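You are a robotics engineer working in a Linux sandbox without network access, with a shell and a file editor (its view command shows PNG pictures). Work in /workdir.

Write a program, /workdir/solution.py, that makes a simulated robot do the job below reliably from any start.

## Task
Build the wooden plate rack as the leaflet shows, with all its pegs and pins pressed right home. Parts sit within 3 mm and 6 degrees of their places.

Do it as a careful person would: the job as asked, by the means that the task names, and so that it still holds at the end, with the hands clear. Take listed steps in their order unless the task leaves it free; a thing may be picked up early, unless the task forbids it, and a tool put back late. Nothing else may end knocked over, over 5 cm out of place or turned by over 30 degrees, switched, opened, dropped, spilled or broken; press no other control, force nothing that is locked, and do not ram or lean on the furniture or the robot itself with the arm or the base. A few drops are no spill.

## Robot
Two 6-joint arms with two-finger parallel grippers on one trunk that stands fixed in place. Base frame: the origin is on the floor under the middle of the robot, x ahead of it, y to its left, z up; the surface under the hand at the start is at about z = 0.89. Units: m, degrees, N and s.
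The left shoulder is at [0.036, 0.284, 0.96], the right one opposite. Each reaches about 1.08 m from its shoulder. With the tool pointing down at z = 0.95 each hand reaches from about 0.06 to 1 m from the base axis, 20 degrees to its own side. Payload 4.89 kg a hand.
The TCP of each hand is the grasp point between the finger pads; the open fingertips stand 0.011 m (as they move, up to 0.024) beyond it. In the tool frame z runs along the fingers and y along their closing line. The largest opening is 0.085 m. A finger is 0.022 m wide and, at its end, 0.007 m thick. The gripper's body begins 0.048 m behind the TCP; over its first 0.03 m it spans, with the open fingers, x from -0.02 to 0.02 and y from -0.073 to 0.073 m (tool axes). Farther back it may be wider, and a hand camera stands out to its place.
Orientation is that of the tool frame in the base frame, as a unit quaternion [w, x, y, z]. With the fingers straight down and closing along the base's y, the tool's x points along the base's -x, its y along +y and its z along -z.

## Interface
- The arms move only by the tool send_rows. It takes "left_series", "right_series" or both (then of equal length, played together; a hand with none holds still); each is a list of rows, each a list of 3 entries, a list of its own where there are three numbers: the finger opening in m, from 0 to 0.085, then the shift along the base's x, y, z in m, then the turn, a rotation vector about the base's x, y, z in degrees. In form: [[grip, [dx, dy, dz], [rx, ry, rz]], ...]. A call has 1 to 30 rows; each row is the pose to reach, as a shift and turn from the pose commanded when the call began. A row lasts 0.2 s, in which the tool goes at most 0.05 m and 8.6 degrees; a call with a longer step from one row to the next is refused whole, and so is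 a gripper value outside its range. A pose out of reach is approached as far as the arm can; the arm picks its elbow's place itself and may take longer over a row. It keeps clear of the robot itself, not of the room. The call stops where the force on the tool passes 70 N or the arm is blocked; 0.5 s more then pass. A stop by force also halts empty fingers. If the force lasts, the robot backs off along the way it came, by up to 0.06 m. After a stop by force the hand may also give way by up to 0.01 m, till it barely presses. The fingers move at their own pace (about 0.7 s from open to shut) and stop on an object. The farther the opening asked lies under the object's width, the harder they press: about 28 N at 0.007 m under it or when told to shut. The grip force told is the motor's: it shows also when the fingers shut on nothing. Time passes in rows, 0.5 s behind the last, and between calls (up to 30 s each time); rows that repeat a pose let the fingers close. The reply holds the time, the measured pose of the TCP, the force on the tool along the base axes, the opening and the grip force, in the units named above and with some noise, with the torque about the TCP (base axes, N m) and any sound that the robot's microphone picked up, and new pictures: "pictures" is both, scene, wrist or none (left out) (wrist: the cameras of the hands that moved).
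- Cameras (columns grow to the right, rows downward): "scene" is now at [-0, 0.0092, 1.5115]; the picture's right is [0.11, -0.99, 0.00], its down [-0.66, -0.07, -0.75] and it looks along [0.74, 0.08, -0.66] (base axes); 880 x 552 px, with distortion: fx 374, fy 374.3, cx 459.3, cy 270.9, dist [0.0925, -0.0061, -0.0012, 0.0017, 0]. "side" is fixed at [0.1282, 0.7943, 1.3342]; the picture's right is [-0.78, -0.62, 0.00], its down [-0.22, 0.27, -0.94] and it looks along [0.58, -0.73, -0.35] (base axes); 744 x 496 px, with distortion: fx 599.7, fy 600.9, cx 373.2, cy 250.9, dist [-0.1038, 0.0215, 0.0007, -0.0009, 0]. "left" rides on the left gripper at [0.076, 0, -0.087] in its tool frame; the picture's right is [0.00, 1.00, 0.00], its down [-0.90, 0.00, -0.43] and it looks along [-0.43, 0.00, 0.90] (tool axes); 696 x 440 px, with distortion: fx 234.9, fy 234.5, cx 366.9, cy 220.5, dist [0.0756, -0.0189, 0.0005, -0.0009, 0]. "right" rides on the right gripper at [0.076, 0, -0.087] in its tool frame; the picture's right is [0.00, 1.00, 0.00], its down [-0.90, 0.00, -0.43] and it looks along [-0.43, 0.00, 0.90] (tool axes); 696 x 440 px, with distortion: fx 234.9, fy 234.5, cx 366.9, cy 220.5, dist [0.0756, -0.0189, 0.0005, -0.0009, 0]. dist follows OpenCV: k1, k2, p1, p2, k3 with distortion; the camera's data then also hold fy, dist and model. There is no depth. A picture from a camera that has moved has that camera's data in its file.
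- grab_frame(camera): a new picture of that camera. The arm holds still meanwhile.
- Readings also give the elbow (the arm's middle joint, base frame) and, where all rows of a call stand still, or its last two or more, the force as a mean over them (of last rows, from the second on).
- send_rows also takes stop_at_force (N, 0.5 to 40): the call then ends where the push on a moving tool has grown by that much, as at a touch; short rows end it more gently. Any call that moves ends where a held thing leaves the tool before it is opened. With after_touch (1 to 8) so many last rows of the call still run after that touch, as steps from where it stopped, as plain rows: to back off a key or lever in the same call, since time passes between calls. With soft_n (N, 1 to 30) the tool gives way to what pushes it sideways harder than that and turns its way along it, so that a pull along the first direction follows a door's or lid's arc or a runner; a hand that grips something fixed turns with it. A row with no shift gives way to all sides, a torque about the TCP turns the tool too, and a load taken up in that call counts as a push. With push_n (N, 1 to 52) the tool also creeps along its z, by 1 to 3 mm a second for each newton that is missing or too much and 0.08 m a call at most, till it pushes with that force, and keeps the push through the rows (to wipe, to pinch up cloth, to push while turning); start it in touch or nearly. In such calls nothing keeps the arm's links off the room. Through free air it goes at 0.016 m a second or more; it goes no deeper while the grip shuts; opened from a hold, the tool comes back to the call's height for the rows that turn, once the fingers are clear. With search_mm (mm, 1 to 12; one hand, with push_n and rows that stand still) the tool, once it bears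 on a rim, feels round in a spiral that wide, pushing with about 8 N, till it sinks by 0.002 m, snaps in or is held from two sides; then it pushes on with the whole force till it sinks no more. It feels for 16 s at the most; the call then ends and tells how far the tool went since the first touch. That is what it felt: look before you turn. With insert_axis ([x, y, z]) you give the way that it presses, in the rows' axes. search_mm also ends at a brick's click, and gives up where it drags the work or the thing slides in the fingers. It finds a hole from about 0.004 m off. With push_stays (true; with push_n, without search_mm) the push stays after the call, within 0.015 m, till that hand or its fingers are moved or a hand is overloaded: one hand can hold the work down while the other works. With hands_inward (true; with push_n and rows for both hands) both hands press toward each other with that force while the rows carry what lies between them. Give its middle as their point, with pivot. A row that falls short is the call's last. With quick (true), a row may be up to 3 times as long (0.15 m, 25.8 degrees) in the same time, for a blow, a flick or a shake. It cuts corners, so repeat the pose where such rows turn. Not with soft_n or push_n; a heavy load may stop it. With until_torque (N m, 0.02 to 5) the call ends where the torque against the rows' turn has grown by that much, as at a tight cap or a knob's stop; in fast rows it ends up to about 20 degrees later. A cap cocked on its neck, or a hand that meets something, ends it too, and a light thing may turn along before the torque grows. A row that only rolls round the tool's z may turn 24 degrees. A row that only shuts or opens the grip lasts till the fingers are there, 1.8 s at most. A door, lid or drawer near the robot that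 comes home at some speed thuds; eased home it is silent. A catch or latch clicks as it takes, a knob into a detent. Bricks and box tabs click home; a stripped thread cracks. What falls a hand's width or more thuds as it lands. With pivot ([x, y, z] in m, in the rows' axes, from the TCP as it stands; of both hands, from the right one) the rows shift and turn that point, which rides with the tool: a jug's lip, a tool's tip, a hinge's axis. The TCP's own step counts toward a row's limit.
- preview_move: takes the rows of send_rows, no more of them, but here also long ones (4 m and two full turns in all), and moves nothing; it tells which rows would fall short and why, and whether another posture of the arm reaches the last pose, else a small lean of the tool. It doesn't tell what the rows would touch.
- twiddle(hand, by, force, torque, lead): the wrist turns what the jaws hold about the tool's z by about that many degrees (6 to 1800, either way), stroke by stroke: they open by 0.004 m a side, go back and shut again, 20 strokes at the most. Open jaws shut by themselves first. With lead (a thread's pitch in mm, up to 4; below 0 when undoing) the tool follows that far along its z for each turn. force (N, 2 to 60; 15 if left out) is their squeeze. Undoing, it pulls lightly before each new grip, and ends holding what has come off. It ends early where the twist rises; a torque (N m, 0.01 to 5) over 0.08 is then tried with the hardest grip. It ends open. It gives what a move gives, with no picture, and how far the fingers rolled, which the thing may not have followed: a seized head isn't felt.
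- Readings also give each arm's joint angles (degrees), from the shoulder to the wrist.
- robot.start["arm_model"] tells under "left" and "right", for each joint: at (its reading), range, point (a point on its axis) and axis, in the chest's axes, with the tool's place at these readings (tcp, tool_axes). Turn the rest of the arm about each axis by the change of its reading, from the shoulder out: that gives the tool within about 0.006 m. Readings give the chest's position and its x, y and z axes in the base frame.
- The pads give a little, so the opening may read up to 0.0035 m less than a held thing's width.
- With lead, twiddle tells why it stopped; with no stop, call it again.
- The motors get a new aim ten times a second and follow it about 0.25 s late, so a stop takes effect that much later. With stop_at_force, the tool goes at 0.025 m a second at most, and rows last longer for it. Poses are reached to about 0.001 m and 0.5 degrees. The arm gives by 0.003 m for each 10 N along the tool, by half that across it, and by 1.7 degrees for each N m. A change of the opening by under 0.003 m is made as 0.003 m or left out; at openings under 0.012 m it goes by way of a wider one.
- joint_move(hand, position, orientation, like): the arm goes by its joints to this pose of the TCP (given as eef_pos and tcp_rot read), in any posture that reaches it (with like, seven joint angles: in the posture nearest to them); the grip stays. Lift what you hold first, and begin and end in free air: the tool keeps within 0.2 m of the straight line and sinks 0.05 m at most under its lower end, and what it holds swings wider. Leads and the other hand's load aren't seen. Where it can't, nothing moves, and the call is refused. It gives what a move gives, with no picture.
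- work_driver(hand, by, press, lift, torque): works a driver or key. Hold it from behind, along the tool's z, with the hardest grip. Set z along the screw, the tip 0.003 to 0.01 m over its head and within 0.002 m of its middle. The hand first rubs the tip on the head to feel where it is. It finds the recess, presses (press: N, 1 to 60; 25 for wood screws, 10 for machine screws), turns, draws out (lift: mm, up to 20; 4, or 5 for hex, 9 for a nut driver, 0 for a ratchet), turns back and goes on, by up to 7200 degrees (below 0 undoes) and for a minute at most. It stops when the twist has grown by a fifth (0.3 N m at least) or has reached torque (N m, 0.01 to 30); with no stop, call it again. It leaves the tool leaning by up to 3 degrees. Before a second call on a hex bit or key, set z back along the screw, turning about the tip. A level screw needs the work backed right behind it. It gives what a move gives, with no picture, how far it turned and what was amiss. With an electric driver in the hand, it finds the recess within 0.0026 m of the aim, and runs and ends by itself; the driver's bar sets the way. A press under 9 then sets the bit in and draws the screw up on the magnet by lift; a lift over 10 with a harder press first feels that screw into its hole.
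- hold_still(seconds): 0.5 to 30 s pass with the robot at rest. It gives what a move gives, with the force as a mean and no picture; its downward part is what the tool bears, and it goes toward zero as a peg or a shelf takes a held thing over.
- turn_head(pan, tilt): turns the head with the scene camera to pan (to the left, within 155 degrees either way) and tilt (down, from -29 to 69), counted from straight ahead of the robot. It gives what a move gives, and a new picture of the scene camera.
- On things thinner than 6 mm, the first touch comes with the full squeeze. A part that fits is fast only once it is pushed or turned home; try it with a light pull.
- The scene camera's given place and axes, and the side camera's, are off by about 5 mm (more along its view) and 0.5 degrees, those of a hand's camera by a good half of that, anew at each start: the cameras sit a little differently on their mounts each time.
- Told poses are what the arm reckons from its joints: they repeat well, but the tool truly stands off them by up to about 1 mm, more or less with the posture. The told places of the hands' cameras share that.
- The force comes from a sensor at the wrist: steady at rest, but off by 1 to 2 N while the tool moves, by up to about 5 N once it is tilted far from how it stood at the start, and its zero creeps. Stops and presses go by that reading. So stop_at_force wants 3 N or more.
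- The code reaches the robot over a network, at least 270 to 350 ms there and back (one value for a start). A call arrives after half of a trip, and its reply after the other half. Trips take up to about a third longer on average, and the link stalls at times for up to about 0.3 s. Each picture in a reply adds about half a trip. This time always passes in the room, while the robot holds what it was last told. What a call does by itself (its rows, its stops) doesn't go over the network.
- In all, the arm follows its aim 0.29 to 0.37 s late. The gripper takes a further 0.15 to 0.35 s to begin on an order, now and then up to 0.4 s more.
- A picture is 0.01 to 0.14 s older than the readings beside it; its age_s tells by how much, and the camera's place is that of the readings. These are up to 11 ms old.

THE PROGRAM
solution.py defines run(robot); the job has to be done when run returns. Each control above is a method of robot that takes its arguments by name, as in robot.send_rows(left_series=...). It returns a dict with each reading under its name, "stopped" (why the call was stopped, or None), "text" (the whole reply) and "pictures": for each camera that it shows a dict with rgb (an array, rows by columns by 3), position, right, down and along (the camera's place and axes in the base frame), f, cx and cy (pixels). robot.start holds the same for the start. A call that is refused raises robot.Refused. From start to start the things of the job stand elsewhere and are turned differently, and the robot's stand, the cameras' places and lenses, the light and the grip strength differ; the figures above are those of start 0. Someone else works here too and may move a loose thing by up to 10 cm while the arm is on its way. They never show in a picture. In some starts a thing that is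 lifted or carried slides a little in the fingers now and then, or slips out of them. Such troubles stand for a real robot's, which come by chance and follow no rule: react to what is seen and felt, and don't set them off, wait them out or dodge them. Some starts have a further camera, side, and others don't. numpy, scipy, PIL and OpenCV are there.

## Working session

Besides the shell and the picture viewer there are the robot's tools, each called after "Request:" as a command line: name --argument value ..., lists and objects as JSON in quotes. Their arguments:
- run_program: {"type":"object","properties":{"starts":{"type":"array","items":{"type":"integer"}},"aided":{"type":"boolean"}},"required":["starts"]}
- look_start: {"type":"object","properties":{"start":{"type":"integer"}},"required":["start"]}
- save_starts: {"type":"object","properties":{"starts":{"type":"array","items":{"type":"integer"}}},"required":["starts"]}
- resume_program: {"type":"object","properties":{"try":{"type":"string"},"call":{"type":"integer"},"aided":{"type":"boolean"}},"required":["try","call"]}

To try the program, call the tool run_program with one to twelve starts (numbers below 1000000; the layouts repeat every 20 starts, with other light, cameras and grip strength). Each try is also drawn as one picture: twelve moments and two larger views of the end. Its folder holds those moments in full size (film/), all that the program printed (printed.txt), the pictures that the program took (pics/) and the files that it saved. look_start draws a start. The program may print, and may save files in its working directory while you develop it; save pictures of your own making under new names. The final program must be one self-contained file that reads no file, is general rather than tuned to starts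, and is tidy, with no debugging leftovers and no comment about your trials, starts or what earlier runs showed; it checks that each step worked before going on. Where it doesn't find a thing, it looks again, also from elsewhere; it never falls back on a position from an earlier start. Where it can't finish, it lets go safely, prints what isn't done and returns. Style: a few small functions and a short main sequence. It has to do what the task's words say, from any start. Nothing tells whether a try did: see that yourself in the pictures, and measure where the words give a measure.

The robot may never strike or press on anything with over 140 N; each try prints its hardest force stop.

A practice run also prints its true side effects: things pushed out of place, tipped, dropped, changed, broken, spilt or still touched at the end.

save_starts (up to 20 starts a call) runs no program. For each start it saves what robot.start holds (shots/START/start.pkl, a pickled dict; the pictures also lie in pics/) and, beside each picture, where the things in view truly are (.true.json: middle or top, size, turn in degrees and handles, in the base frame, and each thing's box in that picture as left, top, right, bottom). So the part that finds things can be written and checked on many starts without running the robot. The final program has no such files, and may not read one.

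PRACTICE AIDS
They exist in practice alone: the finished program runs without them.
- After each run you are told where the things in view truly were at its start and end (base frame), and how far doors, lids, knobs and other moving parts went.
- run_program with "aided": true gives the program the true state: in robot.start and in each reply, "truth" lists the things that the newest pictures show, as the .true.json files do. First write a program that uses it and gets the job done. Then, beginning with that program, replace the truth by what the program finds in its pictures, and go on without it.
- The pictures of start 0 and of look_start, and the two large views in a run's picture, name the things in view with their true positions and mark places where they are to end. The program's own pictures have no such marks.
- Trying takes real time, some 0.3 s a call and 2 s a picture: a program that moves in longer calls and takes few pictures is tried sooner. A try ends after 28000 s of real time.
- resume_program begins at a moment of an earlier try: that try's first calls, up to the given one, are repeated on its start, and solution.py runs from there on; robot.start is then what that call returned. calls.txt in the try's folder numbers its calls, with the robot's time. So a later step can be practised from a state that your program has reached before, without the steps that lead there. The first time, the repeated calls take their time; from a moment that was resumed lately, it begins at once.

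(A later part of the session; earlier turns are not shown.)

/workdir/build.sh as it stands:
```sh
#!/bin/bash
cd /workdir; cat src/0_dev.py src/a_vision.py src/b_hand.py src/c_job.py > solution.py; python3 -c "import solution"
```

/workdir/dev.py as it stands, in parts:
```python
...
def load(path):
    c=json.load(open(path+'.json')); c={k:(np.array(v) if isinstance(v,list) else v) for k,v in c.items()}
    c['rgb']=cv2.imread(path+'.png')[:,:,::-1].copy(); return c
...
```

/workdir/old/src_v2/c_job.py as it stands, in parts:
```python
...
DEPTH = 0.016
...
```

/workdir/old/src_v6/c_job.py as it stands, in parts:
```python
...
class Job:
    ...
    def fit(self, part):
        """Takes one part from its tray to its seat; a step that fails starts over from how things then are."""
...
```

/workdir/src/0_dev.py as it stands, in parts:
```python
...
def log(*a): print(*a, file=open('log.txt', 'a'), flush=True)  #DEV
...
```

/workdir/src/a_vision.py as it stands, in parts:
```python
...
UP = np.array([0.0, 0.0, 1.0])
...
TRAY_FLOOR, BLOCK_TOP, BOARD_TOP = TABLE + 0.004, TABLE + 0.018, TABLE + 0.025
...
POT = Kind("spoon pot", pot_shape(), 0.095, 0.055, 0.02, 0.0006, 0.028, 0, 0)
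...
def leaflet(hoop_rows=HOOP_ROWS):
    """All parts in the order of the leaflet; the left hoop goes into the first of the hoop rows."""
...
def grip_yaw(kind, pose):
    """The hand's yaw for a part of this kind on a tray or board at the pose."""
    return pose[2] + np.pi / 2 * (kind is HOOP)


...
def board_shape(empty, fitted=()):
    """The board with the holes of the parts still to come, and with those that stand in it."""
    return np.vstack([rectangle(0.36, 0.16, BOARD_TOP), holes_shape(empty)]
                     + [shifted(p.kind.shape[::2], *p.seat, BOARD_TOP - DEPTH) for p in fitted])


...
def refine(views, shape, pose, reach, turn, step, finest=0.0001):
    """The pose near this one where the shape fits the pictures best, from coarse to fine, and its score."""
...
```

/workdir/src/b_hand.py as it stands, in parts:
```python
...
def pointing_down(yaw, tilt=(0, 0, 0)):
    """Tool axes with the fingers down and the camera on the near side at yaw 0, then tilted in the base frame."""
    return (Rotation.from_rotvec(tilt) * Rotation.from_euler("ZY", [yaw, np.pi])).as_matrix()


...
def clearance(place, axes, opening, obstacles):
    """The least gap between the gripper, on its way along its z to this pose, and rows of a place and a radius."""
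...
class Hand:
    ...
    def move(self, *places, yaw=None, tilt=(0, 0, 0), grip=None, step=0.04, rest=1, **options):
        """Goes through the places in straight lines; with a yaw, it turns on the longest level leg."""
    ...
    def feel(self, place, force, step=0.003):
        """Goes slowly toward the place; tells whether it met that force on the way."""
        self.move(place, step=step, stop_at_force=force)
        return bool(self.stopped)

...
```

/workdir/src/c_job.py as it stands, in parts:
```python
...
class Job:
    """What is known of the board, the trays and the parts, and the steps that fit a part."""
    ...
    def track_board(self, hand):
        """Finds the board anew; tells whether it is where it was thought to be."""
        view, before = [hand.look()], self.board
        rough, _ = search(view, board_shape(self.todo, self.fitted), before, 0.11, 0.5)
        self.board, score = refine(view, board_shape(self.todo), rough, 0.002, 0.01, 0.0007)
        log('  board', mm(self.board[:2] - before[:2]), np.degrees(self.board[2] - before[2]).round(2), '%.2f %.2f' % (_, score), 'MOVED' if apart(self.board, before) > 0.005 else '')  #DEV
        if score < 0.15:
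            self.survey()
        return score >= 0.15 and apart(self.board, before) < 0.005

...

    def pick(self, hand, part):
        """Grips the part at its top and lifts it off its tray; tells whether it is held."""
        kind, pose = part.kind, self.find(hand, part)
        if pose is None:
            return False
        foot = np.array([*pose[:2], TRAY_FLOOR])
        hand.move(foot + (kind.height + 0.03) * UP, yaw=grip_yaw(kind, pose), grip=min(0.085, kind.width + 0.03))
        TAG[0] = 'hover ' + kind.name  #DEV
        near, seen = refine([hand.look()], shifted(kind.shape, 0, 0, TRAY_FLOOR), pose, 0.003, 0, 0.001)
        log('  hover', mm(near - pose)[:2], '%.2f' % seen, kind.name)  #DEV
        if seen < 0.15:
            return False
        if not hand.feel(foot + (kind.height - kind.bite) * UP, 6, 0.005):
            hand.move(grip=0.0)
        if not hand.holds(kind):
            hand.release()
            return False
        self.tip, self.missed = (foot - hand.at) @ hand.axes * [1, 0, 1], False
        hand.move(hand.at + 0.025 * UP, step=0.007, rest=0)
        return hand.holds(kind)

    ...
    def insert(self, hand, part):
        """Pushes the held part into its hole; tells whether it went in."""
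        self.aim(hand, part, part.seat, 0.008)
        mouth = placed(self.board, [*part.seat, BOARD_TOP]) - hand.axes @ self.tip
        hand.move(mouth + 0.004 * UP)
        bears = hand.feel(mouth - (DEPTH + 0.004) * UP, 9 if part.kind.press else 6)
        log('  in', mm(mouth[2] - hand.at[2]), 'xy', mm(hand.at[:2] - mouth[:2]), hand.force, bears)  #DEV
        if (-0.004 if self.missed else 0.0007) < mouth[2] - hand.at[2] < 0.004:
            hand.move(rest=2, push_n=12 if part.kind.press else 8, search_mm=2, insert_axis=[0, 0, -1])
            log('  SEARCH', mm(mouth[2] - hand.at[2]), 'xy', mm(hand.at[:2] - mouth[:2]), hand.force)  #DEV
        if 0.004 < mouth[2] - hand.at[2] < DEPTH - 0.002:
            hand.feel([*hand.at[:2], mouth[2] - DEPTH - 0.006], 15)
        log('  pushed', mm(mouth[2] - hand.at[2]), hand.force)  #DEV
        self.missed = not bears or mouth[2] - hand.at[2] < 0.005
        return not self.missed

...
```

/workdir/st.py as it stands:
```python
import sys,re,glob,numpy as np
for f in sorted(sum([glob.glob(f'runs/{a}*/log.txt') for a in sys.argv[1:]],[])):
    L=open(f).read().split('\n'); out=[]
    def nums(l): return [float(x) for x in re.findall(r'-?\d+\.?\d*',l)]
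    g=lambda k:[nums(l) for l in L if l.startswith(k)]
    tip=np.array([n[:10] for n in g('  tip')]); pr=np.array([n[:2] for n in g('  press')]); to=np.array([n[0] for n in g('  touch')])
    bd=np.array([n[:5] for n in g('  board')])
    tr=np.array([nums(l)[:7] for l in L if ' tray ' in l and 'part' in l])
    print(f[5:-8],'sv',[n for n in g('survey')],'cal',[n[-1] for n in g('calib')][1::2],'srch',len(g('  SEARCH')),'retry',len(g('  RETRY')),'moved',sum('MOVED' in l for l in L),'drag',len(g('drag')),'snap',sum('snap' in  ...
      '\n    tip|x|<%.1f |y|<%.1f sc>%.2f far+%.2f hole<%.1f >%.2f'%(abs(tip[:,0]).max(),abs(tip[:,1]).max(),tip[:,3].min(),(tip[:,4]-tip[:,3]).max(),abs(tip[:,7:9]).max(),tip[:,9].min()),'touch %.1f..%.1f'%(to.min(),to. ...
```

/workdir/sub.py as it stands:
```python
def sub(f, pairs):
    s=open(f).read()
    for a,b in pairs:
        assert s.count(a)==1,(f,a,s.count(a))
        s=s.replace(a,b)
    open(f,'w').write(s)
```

Request:
run_program --starts '[67,70,72,73,74]'

```text
start 67: the program ran to its end; ended at 963 s after 480 calls; force stops 0; side effects: none; picture: runs/027_start67/film.png
truly, at the start (base frame, m): plate rack board middle [0.505, 0.09, 0.902], turned -9.0 degrees; steel hoop middle [0.644, 0.351, 0.952], turned -3.0 degrees; steel hoop middle [0.66, -0.245, 0.951], turned 0.0 degrees; steel spoon pot middle [0.648, -0.38, 0.941], turned -90.0 degrees; long peg middle [0.496, 0.425, 0.951], turned -93.0 degrees; long peg middle [0.493, 0.359, 0.951], turned -93.0 degrees; long peg middle [0.489, 0.293, 0.951], turned -93.0 degrees; long peg middle [0.573, 0.421, 0.951], turned -93.0 degrees; long peg middle [0.57, 0.355, 0.951], turned -93.0 degrees; long peg middle [0.566, 0.289, 0.951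], turned -93.0 degrees; short peg middle [0.508, -0.184, 0.929], turned -90.0 degrees; short peg middle [0.508, -0.25, 0.929], turned -90.0 degrees; short peg middle [0.508, -0.316, 0.929], turned -90.0 degrees; short peg middle [0.585, -0.184, 0.929], turned -90.0 degrees; green-tipped pin middle [0.585, -0.25, 0.946], turned -90.0 degrees; green-tipped pin middle [0.585, -0.316, 0.946], turned -90.0 degrees
truly, at the end (base frame, m): plate rack board middle [0.505, 0.09, 0.902], turned -9.0 degrees; steel hoop middle [0.569, 0.079, 0.957], turned -9.0 degrees; steel hoop middle [0.345, 0.115, 0.957], turned -9.0 degrees; steel spoon pot middle [0.637, 0.103, 0.946], turned -99.0 degrees; long peg middle [0.375, 0.065, 0.956], turned -99.0 degrees; long peg middle [0.389, 0.154, 0.956], turned -99.0 degrees; long peg middle [0.413, 0.059, 0.956], turned -99.0 degrees; long peg middle [0.427, 0.148, 0.956], turned -99.0 degrees; long peg middle [0.45, 0.053, 0.956], turned -99.0 degrees; long peg middle [0.464, 0.142, 0.956], turned -99.0 degrees; short peg middle [0.488, 0.047, 0.934], turned -100.0 degrees; short peg middle [0.502, 0.136, 0.934], turned -98.0 degrees; short peg middle [0.525, 0.041, 0.934], turned -99.0 degrees; short peg middle [0.539, 0.13, 0.934], turned -99.0 degrees; green-tipped pin middle [0.599, 0.022, 0.951], turned -99.0 degrees; green-tipped pin middle [0.648, 0.014, 0.951], turned -99.0 degrees
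The rack is built.

start 70: the program ran to its end; ended at 1044 s after 505 calls; force stops 0; side effects: none; picture: runs/027_start70/film.png
truly, at the start (base frame, m): plate rack board middle [0.596, -0.004, 0.902], turned 157.0 degrees; steel hoop middle [0.736, 0.277, 0.952], turned -8.0 degrees; steel hoop middle [0.76, -0.345, 0.951], turned 0.0 degrees; steel spoon pot middle [0.748, -0.48, 0.941], turned -90.0 degrees; long peg middle [0.595, 0.364, 0.951], turned -98.0 degrees; long peg middle [0.586, 0.298, 0.951], turned -98.0 degrees; long peg middle [0.577, 0.233, 0.951], turned -98.0 degrees; long peg middle [0.671, 0.353, 0.951], turned -98.0 degrees; long peg middle [0.662, 0.288, 0.951], turned -98.0 degrees; long peg middle [0.653, 0.222, 0.951], turned -98.0 degrees; short peg middle [0.608, -0.284, 0.929], turned -90.0 degrees; short peg middle [0.608, -0.35, 0.929], turned -90.0 degrees; short peg middle [0.608, -0.416, 0.929], turned -90.0 degrees; short peg middle [0.685, -0.284, 0.929], turned -90.0 degrees; green-tipped pin middle [0.685, -0.35, 0.946], turned -90.0 degrees; green-tipped pin middle [0.685, -0.416, 0.946], turned -90.0 degrees
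truly, at the end (base frame, m): plate rack board middle [0.563, 0.027, 0.902], turned 155.0 degrees; steel hoop middle [0.709, -0.042, 0.957], turned -25.0 degrees; steel hoop middle [0.504, 0.054, 0.957], turned -25.0 degrees; steel spoon pot middle [0.431, 0.05, 0.946], turned -115.0 degrees; long peg middle [0.695, 0.015, 0.956], turned -115.0 degrees; long peg middle [0.657, -0.067, 0.956], turned -115.0 degrees; long peg middle [0.66, 0.031, 0.956], turned -115.0 degrees; long peg middle [0.622, -0.051, 0.956], turned -115.0 degrees; long peg middle [0.626, 0.047, 0.956], turned -115.0 degrees; long peg middle [0.588, -0.035, 0.956], turned -116.0 degrees; short peg middle [0.592, 0.063, 0.934], turned -115.0 degrees; short peg middle [0.553, -0.019, 0.934], turned -115.0 degrees; short peg middle [0.557, 0.079, 0.934], turned -116.0 degrees; short peg middle [0.519, -0.003, 0.934], turned -115.0 degrees; green-tipped pin middle [0.491, 0.118, 0.951], turned -115.0 degrees; green-tipped pin middle [0.446, 0.139, 0.951], turned -115.0 degrees
A hoop is not in yet; trying again.
The rack is built.

start 72: the program ran to its end; ended at 1012 s after 481 calls; force stops 0; side effects: none; picture: runs/027_start72/film.png
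truly, at the start (base frame, m): plate rack board middle [0.541, 0.085, 0.902], turned -2.0 degrees; steel hoop middle [0.621, 0.329, 0.952], turned 5.0 degrees; steel hoop middle [0.66, -0.295, 0.951], turned 0.0 degrees; steel spoon pot middle [0.648, -0.43, 0.941], turned -90.0 degrees; long peg middle [0.464, 0.381, 0.951], turned -85.0 degrees; long peg middle [0.47, 0.316, 0.951], turned -85.0 degrees; long peg middle [0.476, 0.25, 0.951], turned -85.0 degrees; long peg middle [0.54, 0.388, 0.951], turned -85.0 degrees; long peg middle [0.546, 0.323, 0.951], turned -85.0 degrees; long peg middle [0.552, 0.257, 0.951], turned -85.0 degrees; short peg middle [0.508, -0.234, 0.929], turned -90.0 degrees; short peg middle [0.508, -0.3, 0.929], turned -90.0 degrees; short peg middle [0.508, -0.366, 0.929], turned -90.0 degrees; short peg middle [0.585, -0.234, 0.929], turned -90.0 degrees; green-tipped pin middle [0.585, -0.3, 0.946], turned -90.0 degrees; green-tipped pin middle [0.585, -0.366, 0.946], turned -90.0 degrees
truly, at the end (base frame, m): plate rack board middle [0.541, 0.085, 0.902], turned -2.0 degrees; steel hoop middle [0.605, 0.082, 0.957], turned -2.0 degrees; steel hoop middle [0.379, 0.092, 0.957], turned -2.0 degrees; steel spoon pot middle [0.67, 0.114, 0.946], turned -92.0 degrees; long peg middle [0.414, 0.046, 0.956], turned -93.0 degrees; long peg middle [0.418, 0.136, 0.956], turned -93.0 degrees; long peg middle [0.452, 0.044, 0.956], turned -92.0 degrees; long peg middle [0.456, 0.134, 0.956], turned -93.0 degrees; long peg middle [0.49, 0.042, 0.956], turned -92.0 degrees; long peg middle [0.494, 0.132, 0.956], turned -92.0 degrees; short peg middle [0.528, 0.041, 0.934], turned -93.0 degrees; short peg middle [0.532, 0.131, 0.934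], turned -93.0 degrees; short peg middle [0.566, 0.039, 0.934], turned -93.0 degrees; short peg middle [0.57, 0.129, 0.934], turned -92.0 degrees; green-tipped pin middle [0.642, 0.029, 0.951], turned -93.0 degrees; green-tipped pin middle [0.692, 0.027, 0.951], turned -90.0 degrees
The rack is built.

start 73: the program ran to its end; ended at 1012 s after 493 calls; force stops 0; side effects: none; picture: runs/027_start73/film.png
truly, at the start (base frame, m): plate rack board middle [0.558, 0.057, 0.902], turned 28.0 degrees; steel hoop middle [0.677, 0.368, 0.952], turned 7.0 degrees; steel hoop middle [0.71, -0.245, 0.951], turned 0.0 degrees; steel spoon pot middle [0.698, -0.38, 0.941], turned -90.0 degrees; long peg middle [0.518, 0.414, 0.951], turned -83.0 degrees; long peg middle [0.527, 0.349, 0.951], turned -83.0 degrees; long peg middle [0.535, 0.284, 0.951], turned -83.0 degrees; long peg middle [0.595, 0.424, 0.951], turned -83.0 degrees; long peg middle [0.603, 0.359, 0.951], turned -83.0 degrees; long peg middle [0.611, 0.293, 0.951], turned -83.0 degrees; short peg middle [0.558, -0.184, 0.929], turned -90.0 degrees; short peg middle [0.558, -0.25, 0.929], turned -90.0 degrees; short peg middle [0.558, -0.316, 0.929], turned -90.0 degrees; short peg middle [0.635, -0.184, 0.929], turned -90.0 degrees; green-tipped pin middle [0.635, -0.25, 0.946], turned -90.0 degrees; green-tipped pin middle [0.635, -0.316, 0.946], turned -90.0 degrees
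truly, at the end (base frame, m): plate rack board middle [0.541, 0.045, 0.902], turned 28.0 degrees; steel hoop middle [0.597, 0.076, 0.957], turned -152.0 degrees; steel hoop middle [0.398, -0.032, 0.957], turned -152.0 degrees; steel spoon pot middle [0.637, 0.135, 0.946], turned -61.0 degrees; long peg middle [0.453, -0.054, 0.956], turned -62.0 degrees; long peg middle [0.41, 0.026, 0.956], turned -62.0 degrees; long peg middle [0.486, -0.036, 0.956], turned -62.0 degrees; long peg middle [0.443, 0.044, 0.956], turned -62.0 degrees; long peg middle [0.519, -0.018, 0.956], turned -61.0 degrees; long peg middle [0.477, 0.062, 0.956], turned -62.0 degrees; short peg middle [0.553, 0.0, 0.934], turned -62.0 degrees; short peg middle [0.51, 0.08, 0.934], turned -62.0 degrees; short peg middle [0.586, 0.018, 0.934], turned -62.0 degrees; short peg middle [0.544, 0.098, 0.934], turned -61.0 degrees; green-tipped pin middle [0.657, 0.048, 0.951], turned -62.0 degrees; green-tipped pin middle [0.701, 0.072, 0.951], turned -62.0 degrees
The rack is built.

start 74: the program ran to its end; ended at 995 s after 484 calls; force stops 0; side effects: none; picture: runs/027_start74/film.png
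truly, at the start (base frame, m): plate rack board middle [0.513, 0.007, 0.902], turned -165.0 degrees; steel hoop middle [0.652, 0.351, 0.952], turned 5.0 degrees; steel hoop middle [0.66, -0.295, 0.951], turned 0.0 degrees; steel spoon pot middle [0.648, -0.43, 0.941], turned -90.0 degrees; long peg middle [0.495, 0.403, 0.951], turned -85.0 degrees; long peg middle [0.501, 0.337, 0.951], turned -85.0 degrees; long peg middle [0.507, 0.272, 0.951], turned -85.0 degrees; long peg middle [0.572, 0.41, 0.951], turned -85.0 degrees; long peg middle [0.578, 0.344, 0.951], turned -85.0 degrees; long peg middle [0.584, 0.279, 0.951], turned -85.0 degrees; short peg middle [0.508, -0.234, 0.929], turned -90.0 degrees; short peg middle [0.508, -0.3, 0.929], turned -90.0 degrees; short peg middle [0.508, -0.366, 0.929], turned -90.0 degrees; short peg middle [0.585, -0.234, 0.929], turned -90.0 degrees; green-tipped pin middle [0.585, -0.3, 0.946], turned -90.0 degrees; green-tipped pin middle [0.585, -0.366, 0.946], turned -90.0 degrees
truly, at the end (base frame, m): plate rack board middle [0.513, 0.007, 0.902], turned -165.0 degrees; steel hoop middle [0.669, 0.05, 0.957], turned -165.0 degrees; steel hoop middle [0.451, -0.01, 0.957], turned -165.0 degrees; steel spoon pot middle [0.397, -0.059, 0.946], turned -74.0 degrees; long peg middle [0.621, 0.084, 0.956], turned -73.0 degrees; long peg middle [0.645, -0.003, 0.956], turned -74.0 degrees; long peg middle [0.584, 0.074, 0.956], turned -75.0 degrees; long peg middle [0.608, -0.013, 0.956], turned -75.0 degrees; long peg middle [0.548, 0.064, 0.956], turned -74.0 degrees; long peg middle [0.572, -0.023, 0.956], turned -75.0 degrees; short peg middle [0.511, 0.054, 0.934], turned -75.0 degrees; short peg middle [0.535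, -0.033, 0.934], turned -75.0 degrees; short peg middle [0.474, 0.044, 0.934], turned -74.0 degrees; short peg middle [0.498, -0.043, 0.934], turned -75.0 degrees; green-tipped pin middle [0.399, 0.03, 0.951], turned -74.0 degrees; green-tipped pin middle [0.351, 0.016, 0.951], turned -75.0 degrees
The rack is built.
```

```bash
cd /workdir && grep -B12 -A10 RETRY runs/027_start70/log.txt | cut -c1-200; python3 st.py 027; python3 - <<'E'
for s in (67,70,72,73,74):
    L=[l.split() for l in open(f'runs/026_start{s}/calls.txt') if l[0].isdigit()]
    out='';
    for l in L:
        out+={'send_rows':'s','grab_frame':'G','turn_head':f'\n  {l[0]} {l[1]} H','preview_move':'p'}.get(l[3],'?')
    print(s,'\n'.join(out.split('\n')[-6:]))
E
```

```text
  in 12.0 xy [0.6, 0.2] [-0.2, 1.0, -1.2] True
   note right  ['heard: snap'] [519.8, -2.8, 954.8] 0.0119 699.8
  pushed 16.0 [-3.0, -0.6, 9.7]
  press 1.4 0.4 [-1.5, 0.9, 31.3]
hoop tray [-0.1, -0.3] -0.1 0.60 part [0, 0] 0.37 slack [0.3, 0.6, 0.0]
  hover [-0.1, -1.1] 0.36 hoop
  board [-0.5, 1.1] -0.11 0.46 0.51 
  tip [-0.6, 0.1, 110.6] 0.14 0.14 far [0.0, 0.0] hole [0.1, -0.2] 0.45
  touch True -0.0 [0.7, 0.6, 0.2]
  tip [-0.7, 0.4, 110.6] 0.15 0.15 far [0.0, 0.0] hole [-0.2, -0.1] 0.44
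  in 16.1 xy [0.3, -0.2] [-0.3, 0.1, 5.6] False
  pushed 16.1 [-0.3, 0.1, 5.6]
  RETRY
  board [-0.4, -0.1] 0.0 0.45 0.51 
  tip [-0.7, 0.2, 110.6] 0.14 0.19 far [-30.9, 0.3] hole [-0.4, -0.1] 0.37
  touch True 0.1 [0.3, 0.5, 0.4]
  tip [-0.7, 0.4, 110.5] 0.15 0.19 far [-30.9, -0.0] hole [0.4, -0.1] 0.41
  in 16.0 xy [-0.3, -0.0] [1.2, 0.7, 0.8] True
  pushed 16.0 [1.2, 0.7, 0.8]
  press -0.5 -0.5 [0.4, 0.7, 1.6]
hoop tray [0.5, -0.2] 0.1 0.51 part [0, 0] 0.34 slack [0.9, -1.2, 0.0]
  hover [-0.6, 2.7] 0.34 hoop
  board [0.5, -1.2] 0.04 0.41 0.49 
027_start67 sv [[0.44, 0.32, 0.39]] cal [0.16] srch 1 retry 0 moved 0 drag 0 snap 12 thud 0 
    tip|x|<1.5 |y|<1.1 sc>0.10 far+0.00 hole<1.0 >0.36 touch -0.1..0.4 proud -1.1..0.1 board>0.17 0.26 tray>0.34 part>0.34
027_start70 sv [[0.49, 0.32, 0.38]] cal [0.38] srch 3 retry 1 moved 1 drag 1 snap 12 thud 0 
    tip|x|<1.8 |y|<0.6 sc>0.14 far+0.05 hole<0.8 >0.37 touch -0.3..0.3 proud -0.5..1.9 board>0.13 0.29 tray>0.37 part>0.34
027_start72 sv [[0.61, 0.4, 0.46]] cal [0.14] srch 4 retry 0 moved 0 drag 0 snap 12 thud 0 
    tip|x|<1.0 |y|<0.9 sc>0.16 far+0.00 hole<0.7 >0.53 touch -0.2..0.5 proud -0.8..0.6 board>0.17 0.28 tray>0.37 part>0.35
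027_start73 sv [[0.41, 0.31, 0.43]] cal [0.15] srch 3 retry 0 moved 0 drag 1 snap 12 thud 0 
    tip|x|<1.1 |y|<0.9 sc>0.12 far+0.00 hole<0.7 >0.34 touch -0.4..0.3 proud -1.1..0.3 board>0.16 0.25 tray>0.32 part>0.26
027_start74 sv [[0.51, 0.35, 0.4]] cal [0.12] srch 6 retry 0 moved 0 drag 0 snap 12 thud 0 
    tip|x|<1.5 |y|<1.0 sc>0.20 far+0.00 hole<0.5 >0.24 touch -0.3..0.2 proud -0.6..0.8 board>0.12 0.29 tray>0.33 part>0.33
67   301 594.2 HsGsGssssGsssGssGssssssssssssss
  332 655.4 HsGsGssssGsssGssGssssssssssss
  361 710.9 HsGsGssssGsGsssGssGssssssssssss
  392 770.1 HsGsGssssGsssGssGssssssssssss
  421 829.8 HsGsGssssGsssGssGssssssssssssss
  452 890.0 HsGsGssssGsssGssGssssssssssssss
70   313 641.2 HsGsGssssGsssGssGssssssssssssss
  344 701.4 HsGsGssssGsssGssGssssssssssss
  373 757.1 HsGsGssssGsssGssGssssssssssss
  402 813.2 HsGsGssssGsssGssGssssssssssss
  431 873.0 HsGsGssssGsGsssGssGssssssssssssss
  464 938.2 HsGsGssssGsssGssGssssssssssssss
72   333 689.5 HsGsGssssGsssGssGssssssssssss
  362 745.5 HsGsGssssGsssGssGssssssssssss
  391 802.8 HsGsGsGsGsGssss
  406 828.5 HsGsGsGsGsGsGspssssssssGsssGssGssssssssssss
  449 956.2 HsGsGssssGsssGssGssssssssssssss
  480 1018.8 HsGsGssssGsssGssGssssssssssssss
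73   315 628.8 HsGsGssssGsssGssGssssssssssssss
  346 689.2 HsGsGssssGsssGssGssssssssssss
  375 747.0 HsGsGssssGsssGssGssssssssssss
  404 803.7 HsGsGssssGsssGssGssssssGsssGssGsssssssssssss
  448 905.6 HsGsGssssGsssGssGssssssssssssss
  479 976.5 HsGsGssssGsssGssGssssssssssssss
74   303 598.8 HsGsGssssGsssGssGssssssssssssss
  334 657.5 HsGsGssssGsssGssGssssssssssss
  363 715.5 HsGsGssssGsssGssGssssssssssss
  392 773.0 HsGsGssssGsssGssGssssssssssss
  421 830.6 HsGsGssssGsGsssGssGssssssssssssss
  454 894.1 HsGsGssssGsssGssGssssssssssssss
```

```bash
cd /workdir && cat dev.py | head -40; ls runs/026_start72/pics | sed -n 1,16p | tr '\n' ' '; ls runs/026_start72/pics | tail -60 | tr '\n' ' '; cat runs/026_start72/pics/$(ls runs/026_start72/pics | tail -2 | head -1)
```

```text
import json,pickle,numpy as np,cv2
def load(path):
    c=json.load(open(path+'.json')); c={k:(np.array(v) if isinstance(v,list) else v) for k,v in c.items()}
    c['rgb']=cv2.imread(path+'.png')[:,:,::-1].copy(); return c
def K(c): return np.array([[c['f'],0,c['cx']],[0,c.get('fy',c['f']),c['cy']],[0,0,1]])
def R(c): return np.array([c['right'],c['down'],c['along']])
def rays(c,uv):
    p=cv2.undistortPoints(np.array(uv,float).reshape(-1,1,2),K(c),np.array(c['dist'],float)).reshape(-1,2)
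    d=np.c_[p,np.ones(len(p))]@R(c); return d/np.linalg.norm(d,axis=1)[:,None]
def proj(c,P):
    P=np.array(P,float).reshape(-1,3); q=(P-c['position'])@R(c).T
    return cv2.projectPoints(q,np.zeros(3),np.zeros(3),K(c),np.array(c['dist'],float))[0].reshape(-1,2)
def onz(c,uv,z):
    d=rays(c,uv); return c['position']+d*((z-c['position'][2])/d[:,2])[:,None]
def tri(obs):
    A=np.zeros((3,3));b=np.zeros(3)
    for c,uv in obs:
        d=rays(c,[uv])[0];M=np.eye(3)-np.outer(d,d);A+=M;b+=M@c['position']
    return np.linalg.solve(A,b)
def ortho(c,x0,x1,y0,y1,z,res=0.0005):
    xs=np.arange(x1,x0,-res);ys=np.arange(y1,y0,-res)
    X,Y=np.meshgrid(xs,ys,indexing='ij')
    uv=proj(c,np.c_[X.ravel(),Y.ravel(),np.full(X.size,z)]).reshape(*X.shape,2).astype(np.float32)
    return cv2.remap(c['rgb'],uv[...,0],uv[...,1],cv2.INTER_CUBIC)
def save(p,rgb): cv2.imwrite(p,np.ascontiguousarray(rgb[:,:,::-1]) if rgb.ndim==3 else rgb)
000_left.json 000_left.png 000_right.json 000_right.png 000_scene.json 000_scene.png 000_side.json 000_side.png 004_scene.json 004_scene.png 007_right.json 007_right.png 009_right.json 009_right.png 012_right.json 012_right.png 419_right.json 419_right.png 422_right.json 422_right.png 436_scene.json 436_scene.png 438_right.json 438_right.png 440_right.json 440_right.png 442_right.json 442_right.png 444_right.json 444_right.png 446_right.json 446_right.png 451_scene.json 451_scene.png 453_right.json 453_right.png 455_right.json 455_right.png 457_right.json 457_right.png 459_right.json 459_right.png 461_right.json 461_right.png 464_right.json 464_right.png 475_right.json 475_right.png 480_right.json 480_right.png 483_right.json 483_right.png 496_scene.json 496_scene.png 498_right.json 498_right.png 500_right.json 500_right.png 505_right.json 505_right.png 509_right.json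 509_right.png 512_right.json 512_right.png 528_scene.json 528_scene.png 530_right.json 530_right.png 532_right.json 532_right.png 537_right.json 537_right.png 541_right.json 541_right.png 544_right.json 544_right.png {"position": [0.599, 0.0501, 1.1004], "right": [0.0375, 0.9993, -0.001], "down": [0.903, -0.0335, 0.4282], "along": [0.4278, -0.017, -0.9037], "f": 234.9, "cx": 366.9, "cy": 220.5, "fy": 234.5, "dist": [0.0756, -0.0189, 0.0005, -0.0009, 0], "model": "radial", "age_s": 0.034}
```

```bash
cd /workdir && ls runs/026_start72/pics | grep png | tail -38 | head -16 | tr '\n' ' '; python3 - <<'E'
import cv2,glob,numpy as np,json
fs=sorted(glob.glob('runs/026_start72/pics/*.png'))
i=[k for k,f in enumerate(fs) if '436_scene' in f][0]
sel=fs[i-6:i+1]; print(sel)
ims=[]
for f in sel:
    im=cv2.resize(cv2.imread(f),(522,330)); cv2.putText(im,f[-14:],(5,20),0,0.6,(0,255,255),2); ims.append(im); print(f,json.load(open(f[:-4]+'.json'))['position'])
ims+= [ims[0]*0]*(9-len(ims))
cv2.imwrite('/tmp/v.png',np.vstack([np.hstack(ims[k:k+3]) for k in (0,3,6)]))
E
```

```text
380_left.png 385_left.png 389_left.png 392_left.png 406_scene.png 408_right.png 410_right.png 415_right.png 419_right.png 422_right.png 436_scene.png 438_right.png 440_right.png 442_right.png 444_right.png 446_right.png ['runs/026_start72/pics/406_scene.png', 'runs/026_start72/pics/408_right.png', 'runs/026_start72/pics/410_right.png', 'runs/026_start72/pics/415_right.png', 'runs/026_start72/pics/419_right.png', 'runs/026_start72/pics/422_right.png', 'runs/026_start72/pics/436_scene.png']
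runs/026_start72/pics/406_scene.png [-0.0039, -0.0001, 1.5036]
runs/026_start72/pics/408_right.png [0.6614, -0.3706, 1.1675]
runs/026_start72/pics/410_right.png [0.661, -0.3693, 1.1273]
runs/026_start72/pics/415_right.png [0.393, 0.0156, 1.2299]
runs/026_start72/pics/419_right.png [0.3923, 0.0151, 1.1229]
runs/026_start72/pics/422_right.png [0.3923, 0.0153, 1.1237]
runs/026_start72/pics/436_scene.png [-0.0039, -0.0001, 1.5036]
```

View /tmp/v.png

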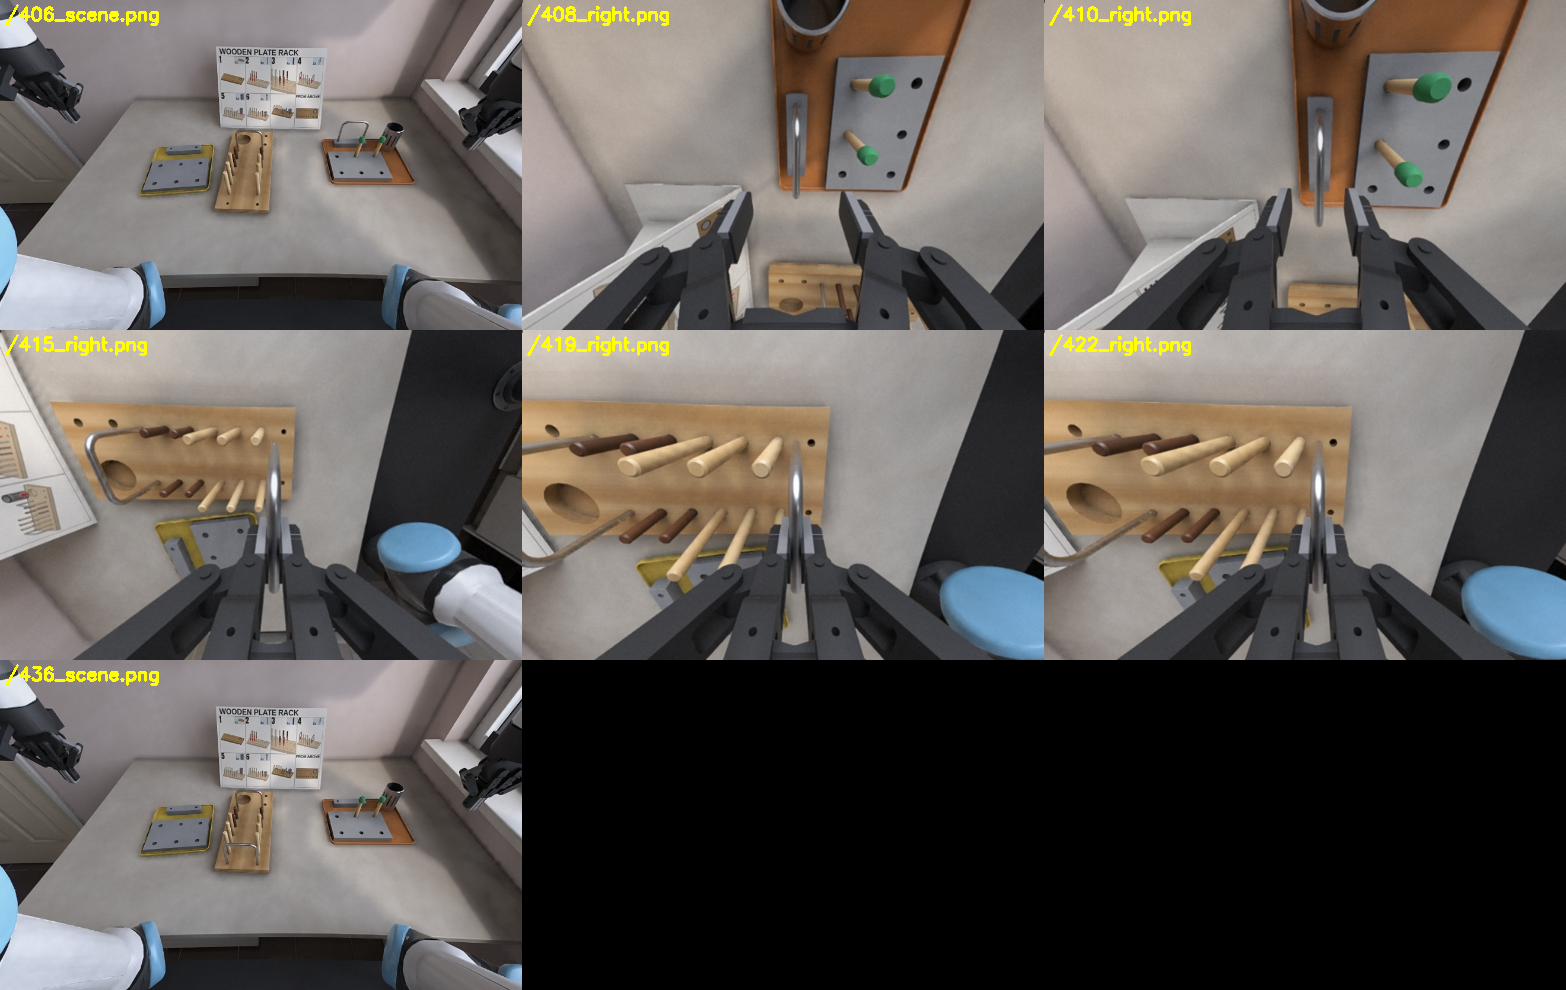

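```bash
cd /workdir && cat > sheet.py <<'E'
import cv2,glob,numpy as np,json,sys
run,a,b=sys.argv[1],int(sys.argv[2]),int(sys.argv[3])
sel=[f for f in sorted(glob.glob(f'runs/{run}/pics/*.png')) if a<=int(f.split('/')[-1][:3])<=b]
ims=[]
for f in sel:
    im=cv2.resize(cv2.imread(f),(522,330)); cv2.putText(im,f[-14:],(5,20),0,0.6,(0,255,255),2); ims.append(im); print(f[-14:],json.load(open(f[:-4]+'.json'))['position'])
ims+= [ims[0]*0]*(-len(ims)%3)
cv2.imwrite('/tmp/v.png',np.vstack([np.hstack(ims[k:k+3]) for k in range(0,len(ims),3)]))
E
python3 sheet.py 026_start72 438 451
```

```text
/438_right.png [0.5722, -0.428, 1.1677]
/440_right.png [0.5708, -0.4272, 1.107]
/442_right.png [0.5725, -0.429, 1.1673]
/444_right.png [0.509, -0.4241, 1.1682]
/446_right.png [0.5073, -0.4235, 1.1069]
/451_scene.png [-0.0039, -0.0001, 1.5036]
```

View /tmp/v.png

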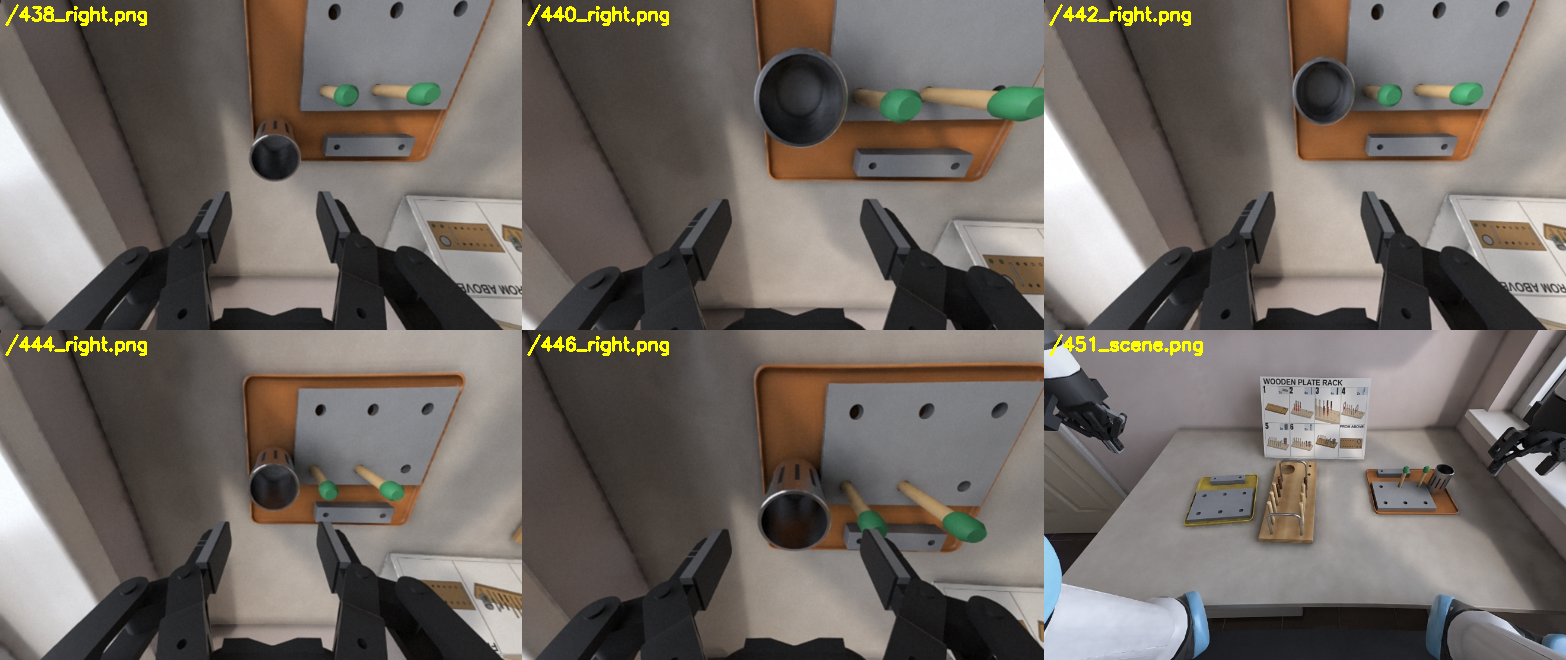

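```bash
cd /workdir && ls runs/026_start73/pics | grep png | tail -24 | tr '\n' ' '; sed -n '405,450p' runs/026_start73/calls.txt | awk '{printf "%s:%s(%.1f) ", $1, substr($4,1,1), $2-p; p=$2}'; echo; n=$(ls runs/026_start73/pics | grep scene.png | tail -3 | head -1 | cut -c1-3); python3 sheet.py 026_start73 $((10#$n+1)) $((10#$n+40))
```

```text
426_right.png 430_right.png 433_right.png 447_scene.png 449_right.png 451_right.png 456_right.png 460_right.png 463_right.png 471_right.png 475_right.png 478_right.png 493_scene.png 495_right.png 497_right.png 502_right.png 506_right.png 509_right.png 525_scene.png 527_right.png 529_right.png 534_right.png 538_right.png 541_right.png 405:s(808.1) 406:g(0.5) 407:s(2.2) 408:g(0.3) 409:s(3.7) 410:s(2.7) 411:s(1.9) 412:s(4.6) 413:g(0.3) 414:s(2.3) 415:s(1.4) 416:s(2.4) 417:g(0.4) 418:s(2.8) 419:s(1.3) 420:g(0.4) 421:s(3.8) 422:s(1.2) 423:s(1.4) 424:s(1.3) 425:s(2.8) 426:s(2.6) 427:g(0.3) 428:s(2.3) 429:s(1.4) 430:s(2.6) 431:g(0.4) 432:s(2.8) 433:s(1.4) 434:g(0.4) 435:s(3.9) 436:s(1.1) 437:s(1.4) 438:s(1.3) 439:s(1.7) 440:s(18.4) 441:s(1.4) 442:s(2.0) 443:s(1.6) 444:s(1.9) 445:s(2.5) 446:s(1.9) 447:s(5.2) 448:t(1.3) 449:s(3.7) 450:g(0.5) 
/449_right.png [0.62, -0.3817, 1.1661]
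/451_right.png [0.6203, -0.3791, 1.1066]
/456_right.png [0.608, 0.0446, 1.1932]
/460_right.png [0.6089, 0.0432, 1.0875]
/463_right.png [0.6091, 0.0431, 1.0873]
/471_right.png [0.6071, 0.0432, 1.1908]
/475_right.png [0.61, 0.0443, 1.087]
/478_right.png [0.609, 0.0444, 1.0869]
```

View /tmp/v.png

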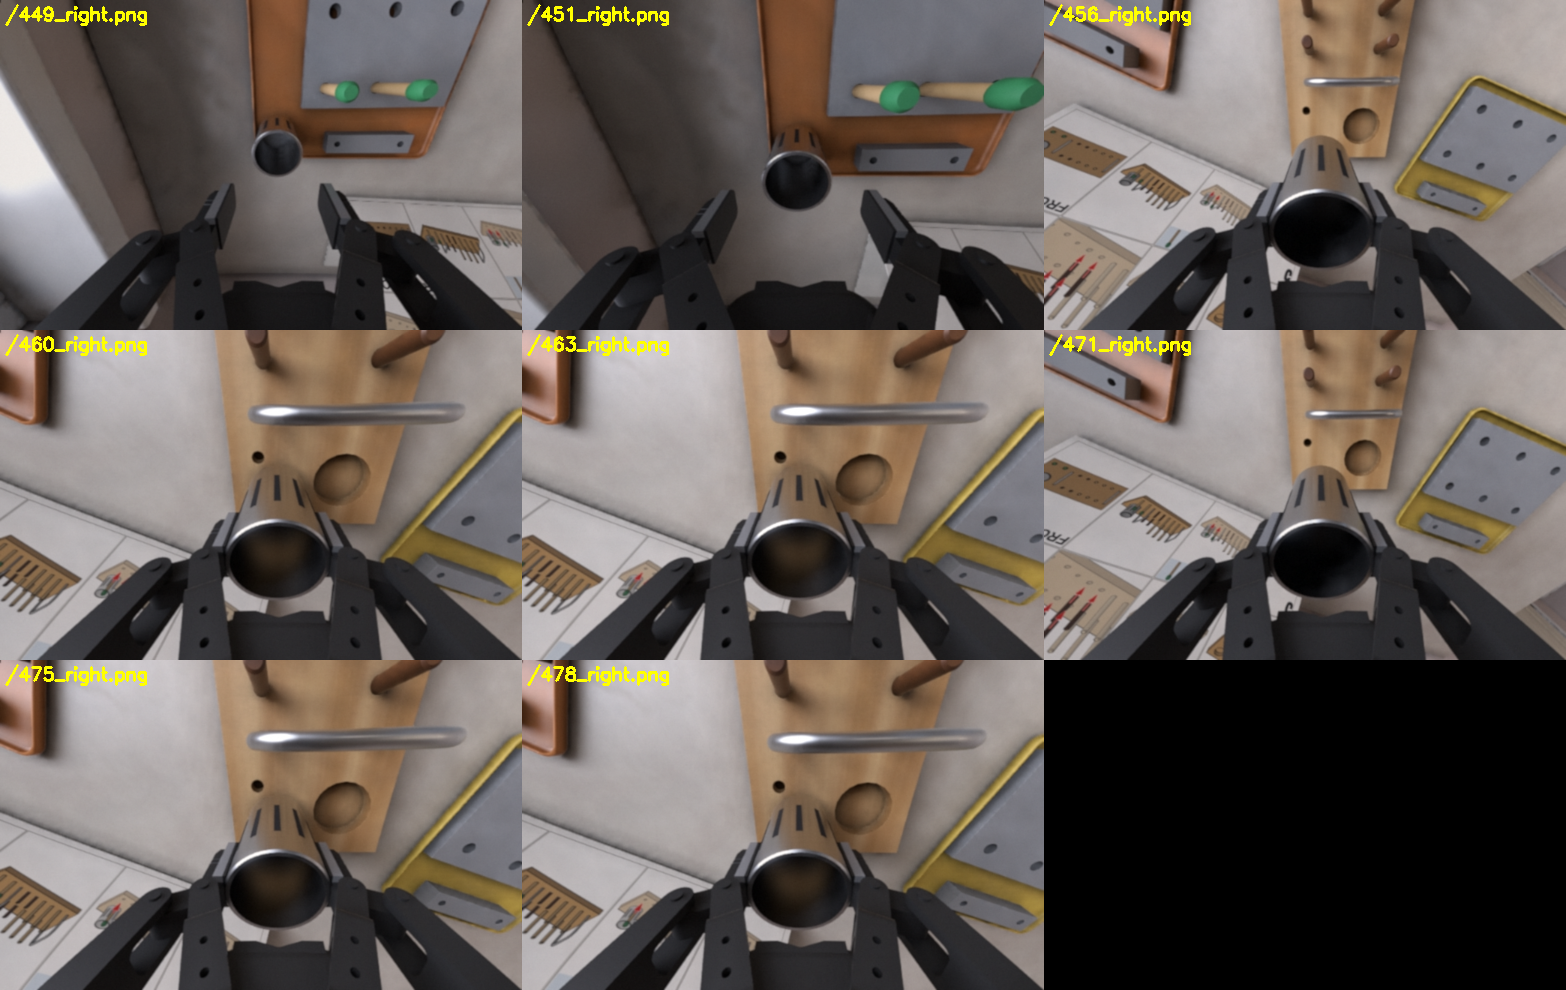

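```bash
cd /workdir && python3 - <<'E'
from sub import sub
sub('src/c_job.py', [
("hand.feel(mouth - (DEPTH + 0.004) * UP, 9 if","hand.feel(mouth - (DEPTH + 0.008) * UP, 9 if"),
('''        self.board, score = refine(view, board_shape(self.todo), rough, 0.002, 0.01, 0.0007)
''','''        fits = [refine(view, board_shape(self.todo), pose, 0.002, 0.01, 0.0007) for pose in (rough, before)]
        self.board, score = max(fits, key=lambda fit: fit[1])
'''),
('''    def pick(self, hand, part):
''','''    def clear_yaw(self, place, near):
        """The yaw closest to near at which the open fingers come down to the place without touching other parts."""
        obstacles = self.obstacles(place)
        return min(near + np.arange(-6, 7) * np.pi / 12, key=lambda yaw: abs(yaw - near)
                   - 1000 * min(0.003, clearance(place, pointing_down(yaw), 0.085, obstacles)))

    def pick(self, hand, part):
'''),
('''        foot = np.array([*pose[:2], TRAY_FLOOR])
        hand.move(foot + (kind.height + 0.03) * UP, yaw=grip_yaw(kind, pose), grip=min(0.085, kind.width + 0.03))
''','''        foot = np.array([*pose[:2], TRAY_FLOOR])
        place = foot + (kind.height - kind.bite) * UP
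        yaw = self.clear_yaw(place, pose[2]) if kind is POT else grip_yaw(kind, pose)
        log('  yaw', np.degrees(yaw - grip_yaw(kind, pose)).round()) if kind is POT else 0  #DEV
        hand.move(foot + (kind.height + 0.03) * UP, yaw=yaw, grip=min(0.085, kind.width + 0.03))
'''),
("hand.feel(foot + (kind.height - kind.bite) * UP, 6, 0.005)","hand.feel(place, 6, 0.005)"),
])
E
./build.sh; python3 - <<'E'
import numpy as np, solution as S
job=S.Job.__new__(S.Job); job.todo=S.leaflet()[12:]; job.fitted=S.leaflet()[:12]; job.board=np.array([.541,.085,0]); job.trays={'left':np.array([.51,.32,.08]),'right':np.array([.5465,-.3,0])}
for dx,dy in [(0,0),(-.064,.005),(-.03,0),(-.1,0),(-.05,0),(0,.03),(.0,.06),(-.08,0),(-.064,-.03)]:
    p=np.array([.648+dx,-.43+dy,S.TRAY_FLOOR+.075]); y=job.clear_yaw(p,0.0)
    print(dx,dy,np.degrees(y).round(),[round(S.clearance(p,S.pointing_down(a),.085,job.obstacles(p))*1e3,1) for a in (0,y)])
E
```

```text
0 0 0.0 [np.float64(31.0), np.float64(31.0)]
-0.064 0.005 -45.0 [np.float64(-7.4), np.float64(9.0)]
-0.03 0 -15.0 [np.float64(2.0), np.float64(16.4)]
-0.1 0 0.0 [np.float64(6.0), np.float64(6.0)]
-0.05 0 -30.0 [np.float64(-7.4), np.float64(11.3)]
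0 0.03 0.0 [np.float64(31.0), np.float64(31.0)]
0.0 0.06 0.0 [np.float64(31.0), np.float64(31.0)]
-0.08 0 30.0 [np.float64(-7.4), np.float64(14.7)]
-0.064 -0.03 0.0 [np.float64(9.5), np.float64(9.5)]
```

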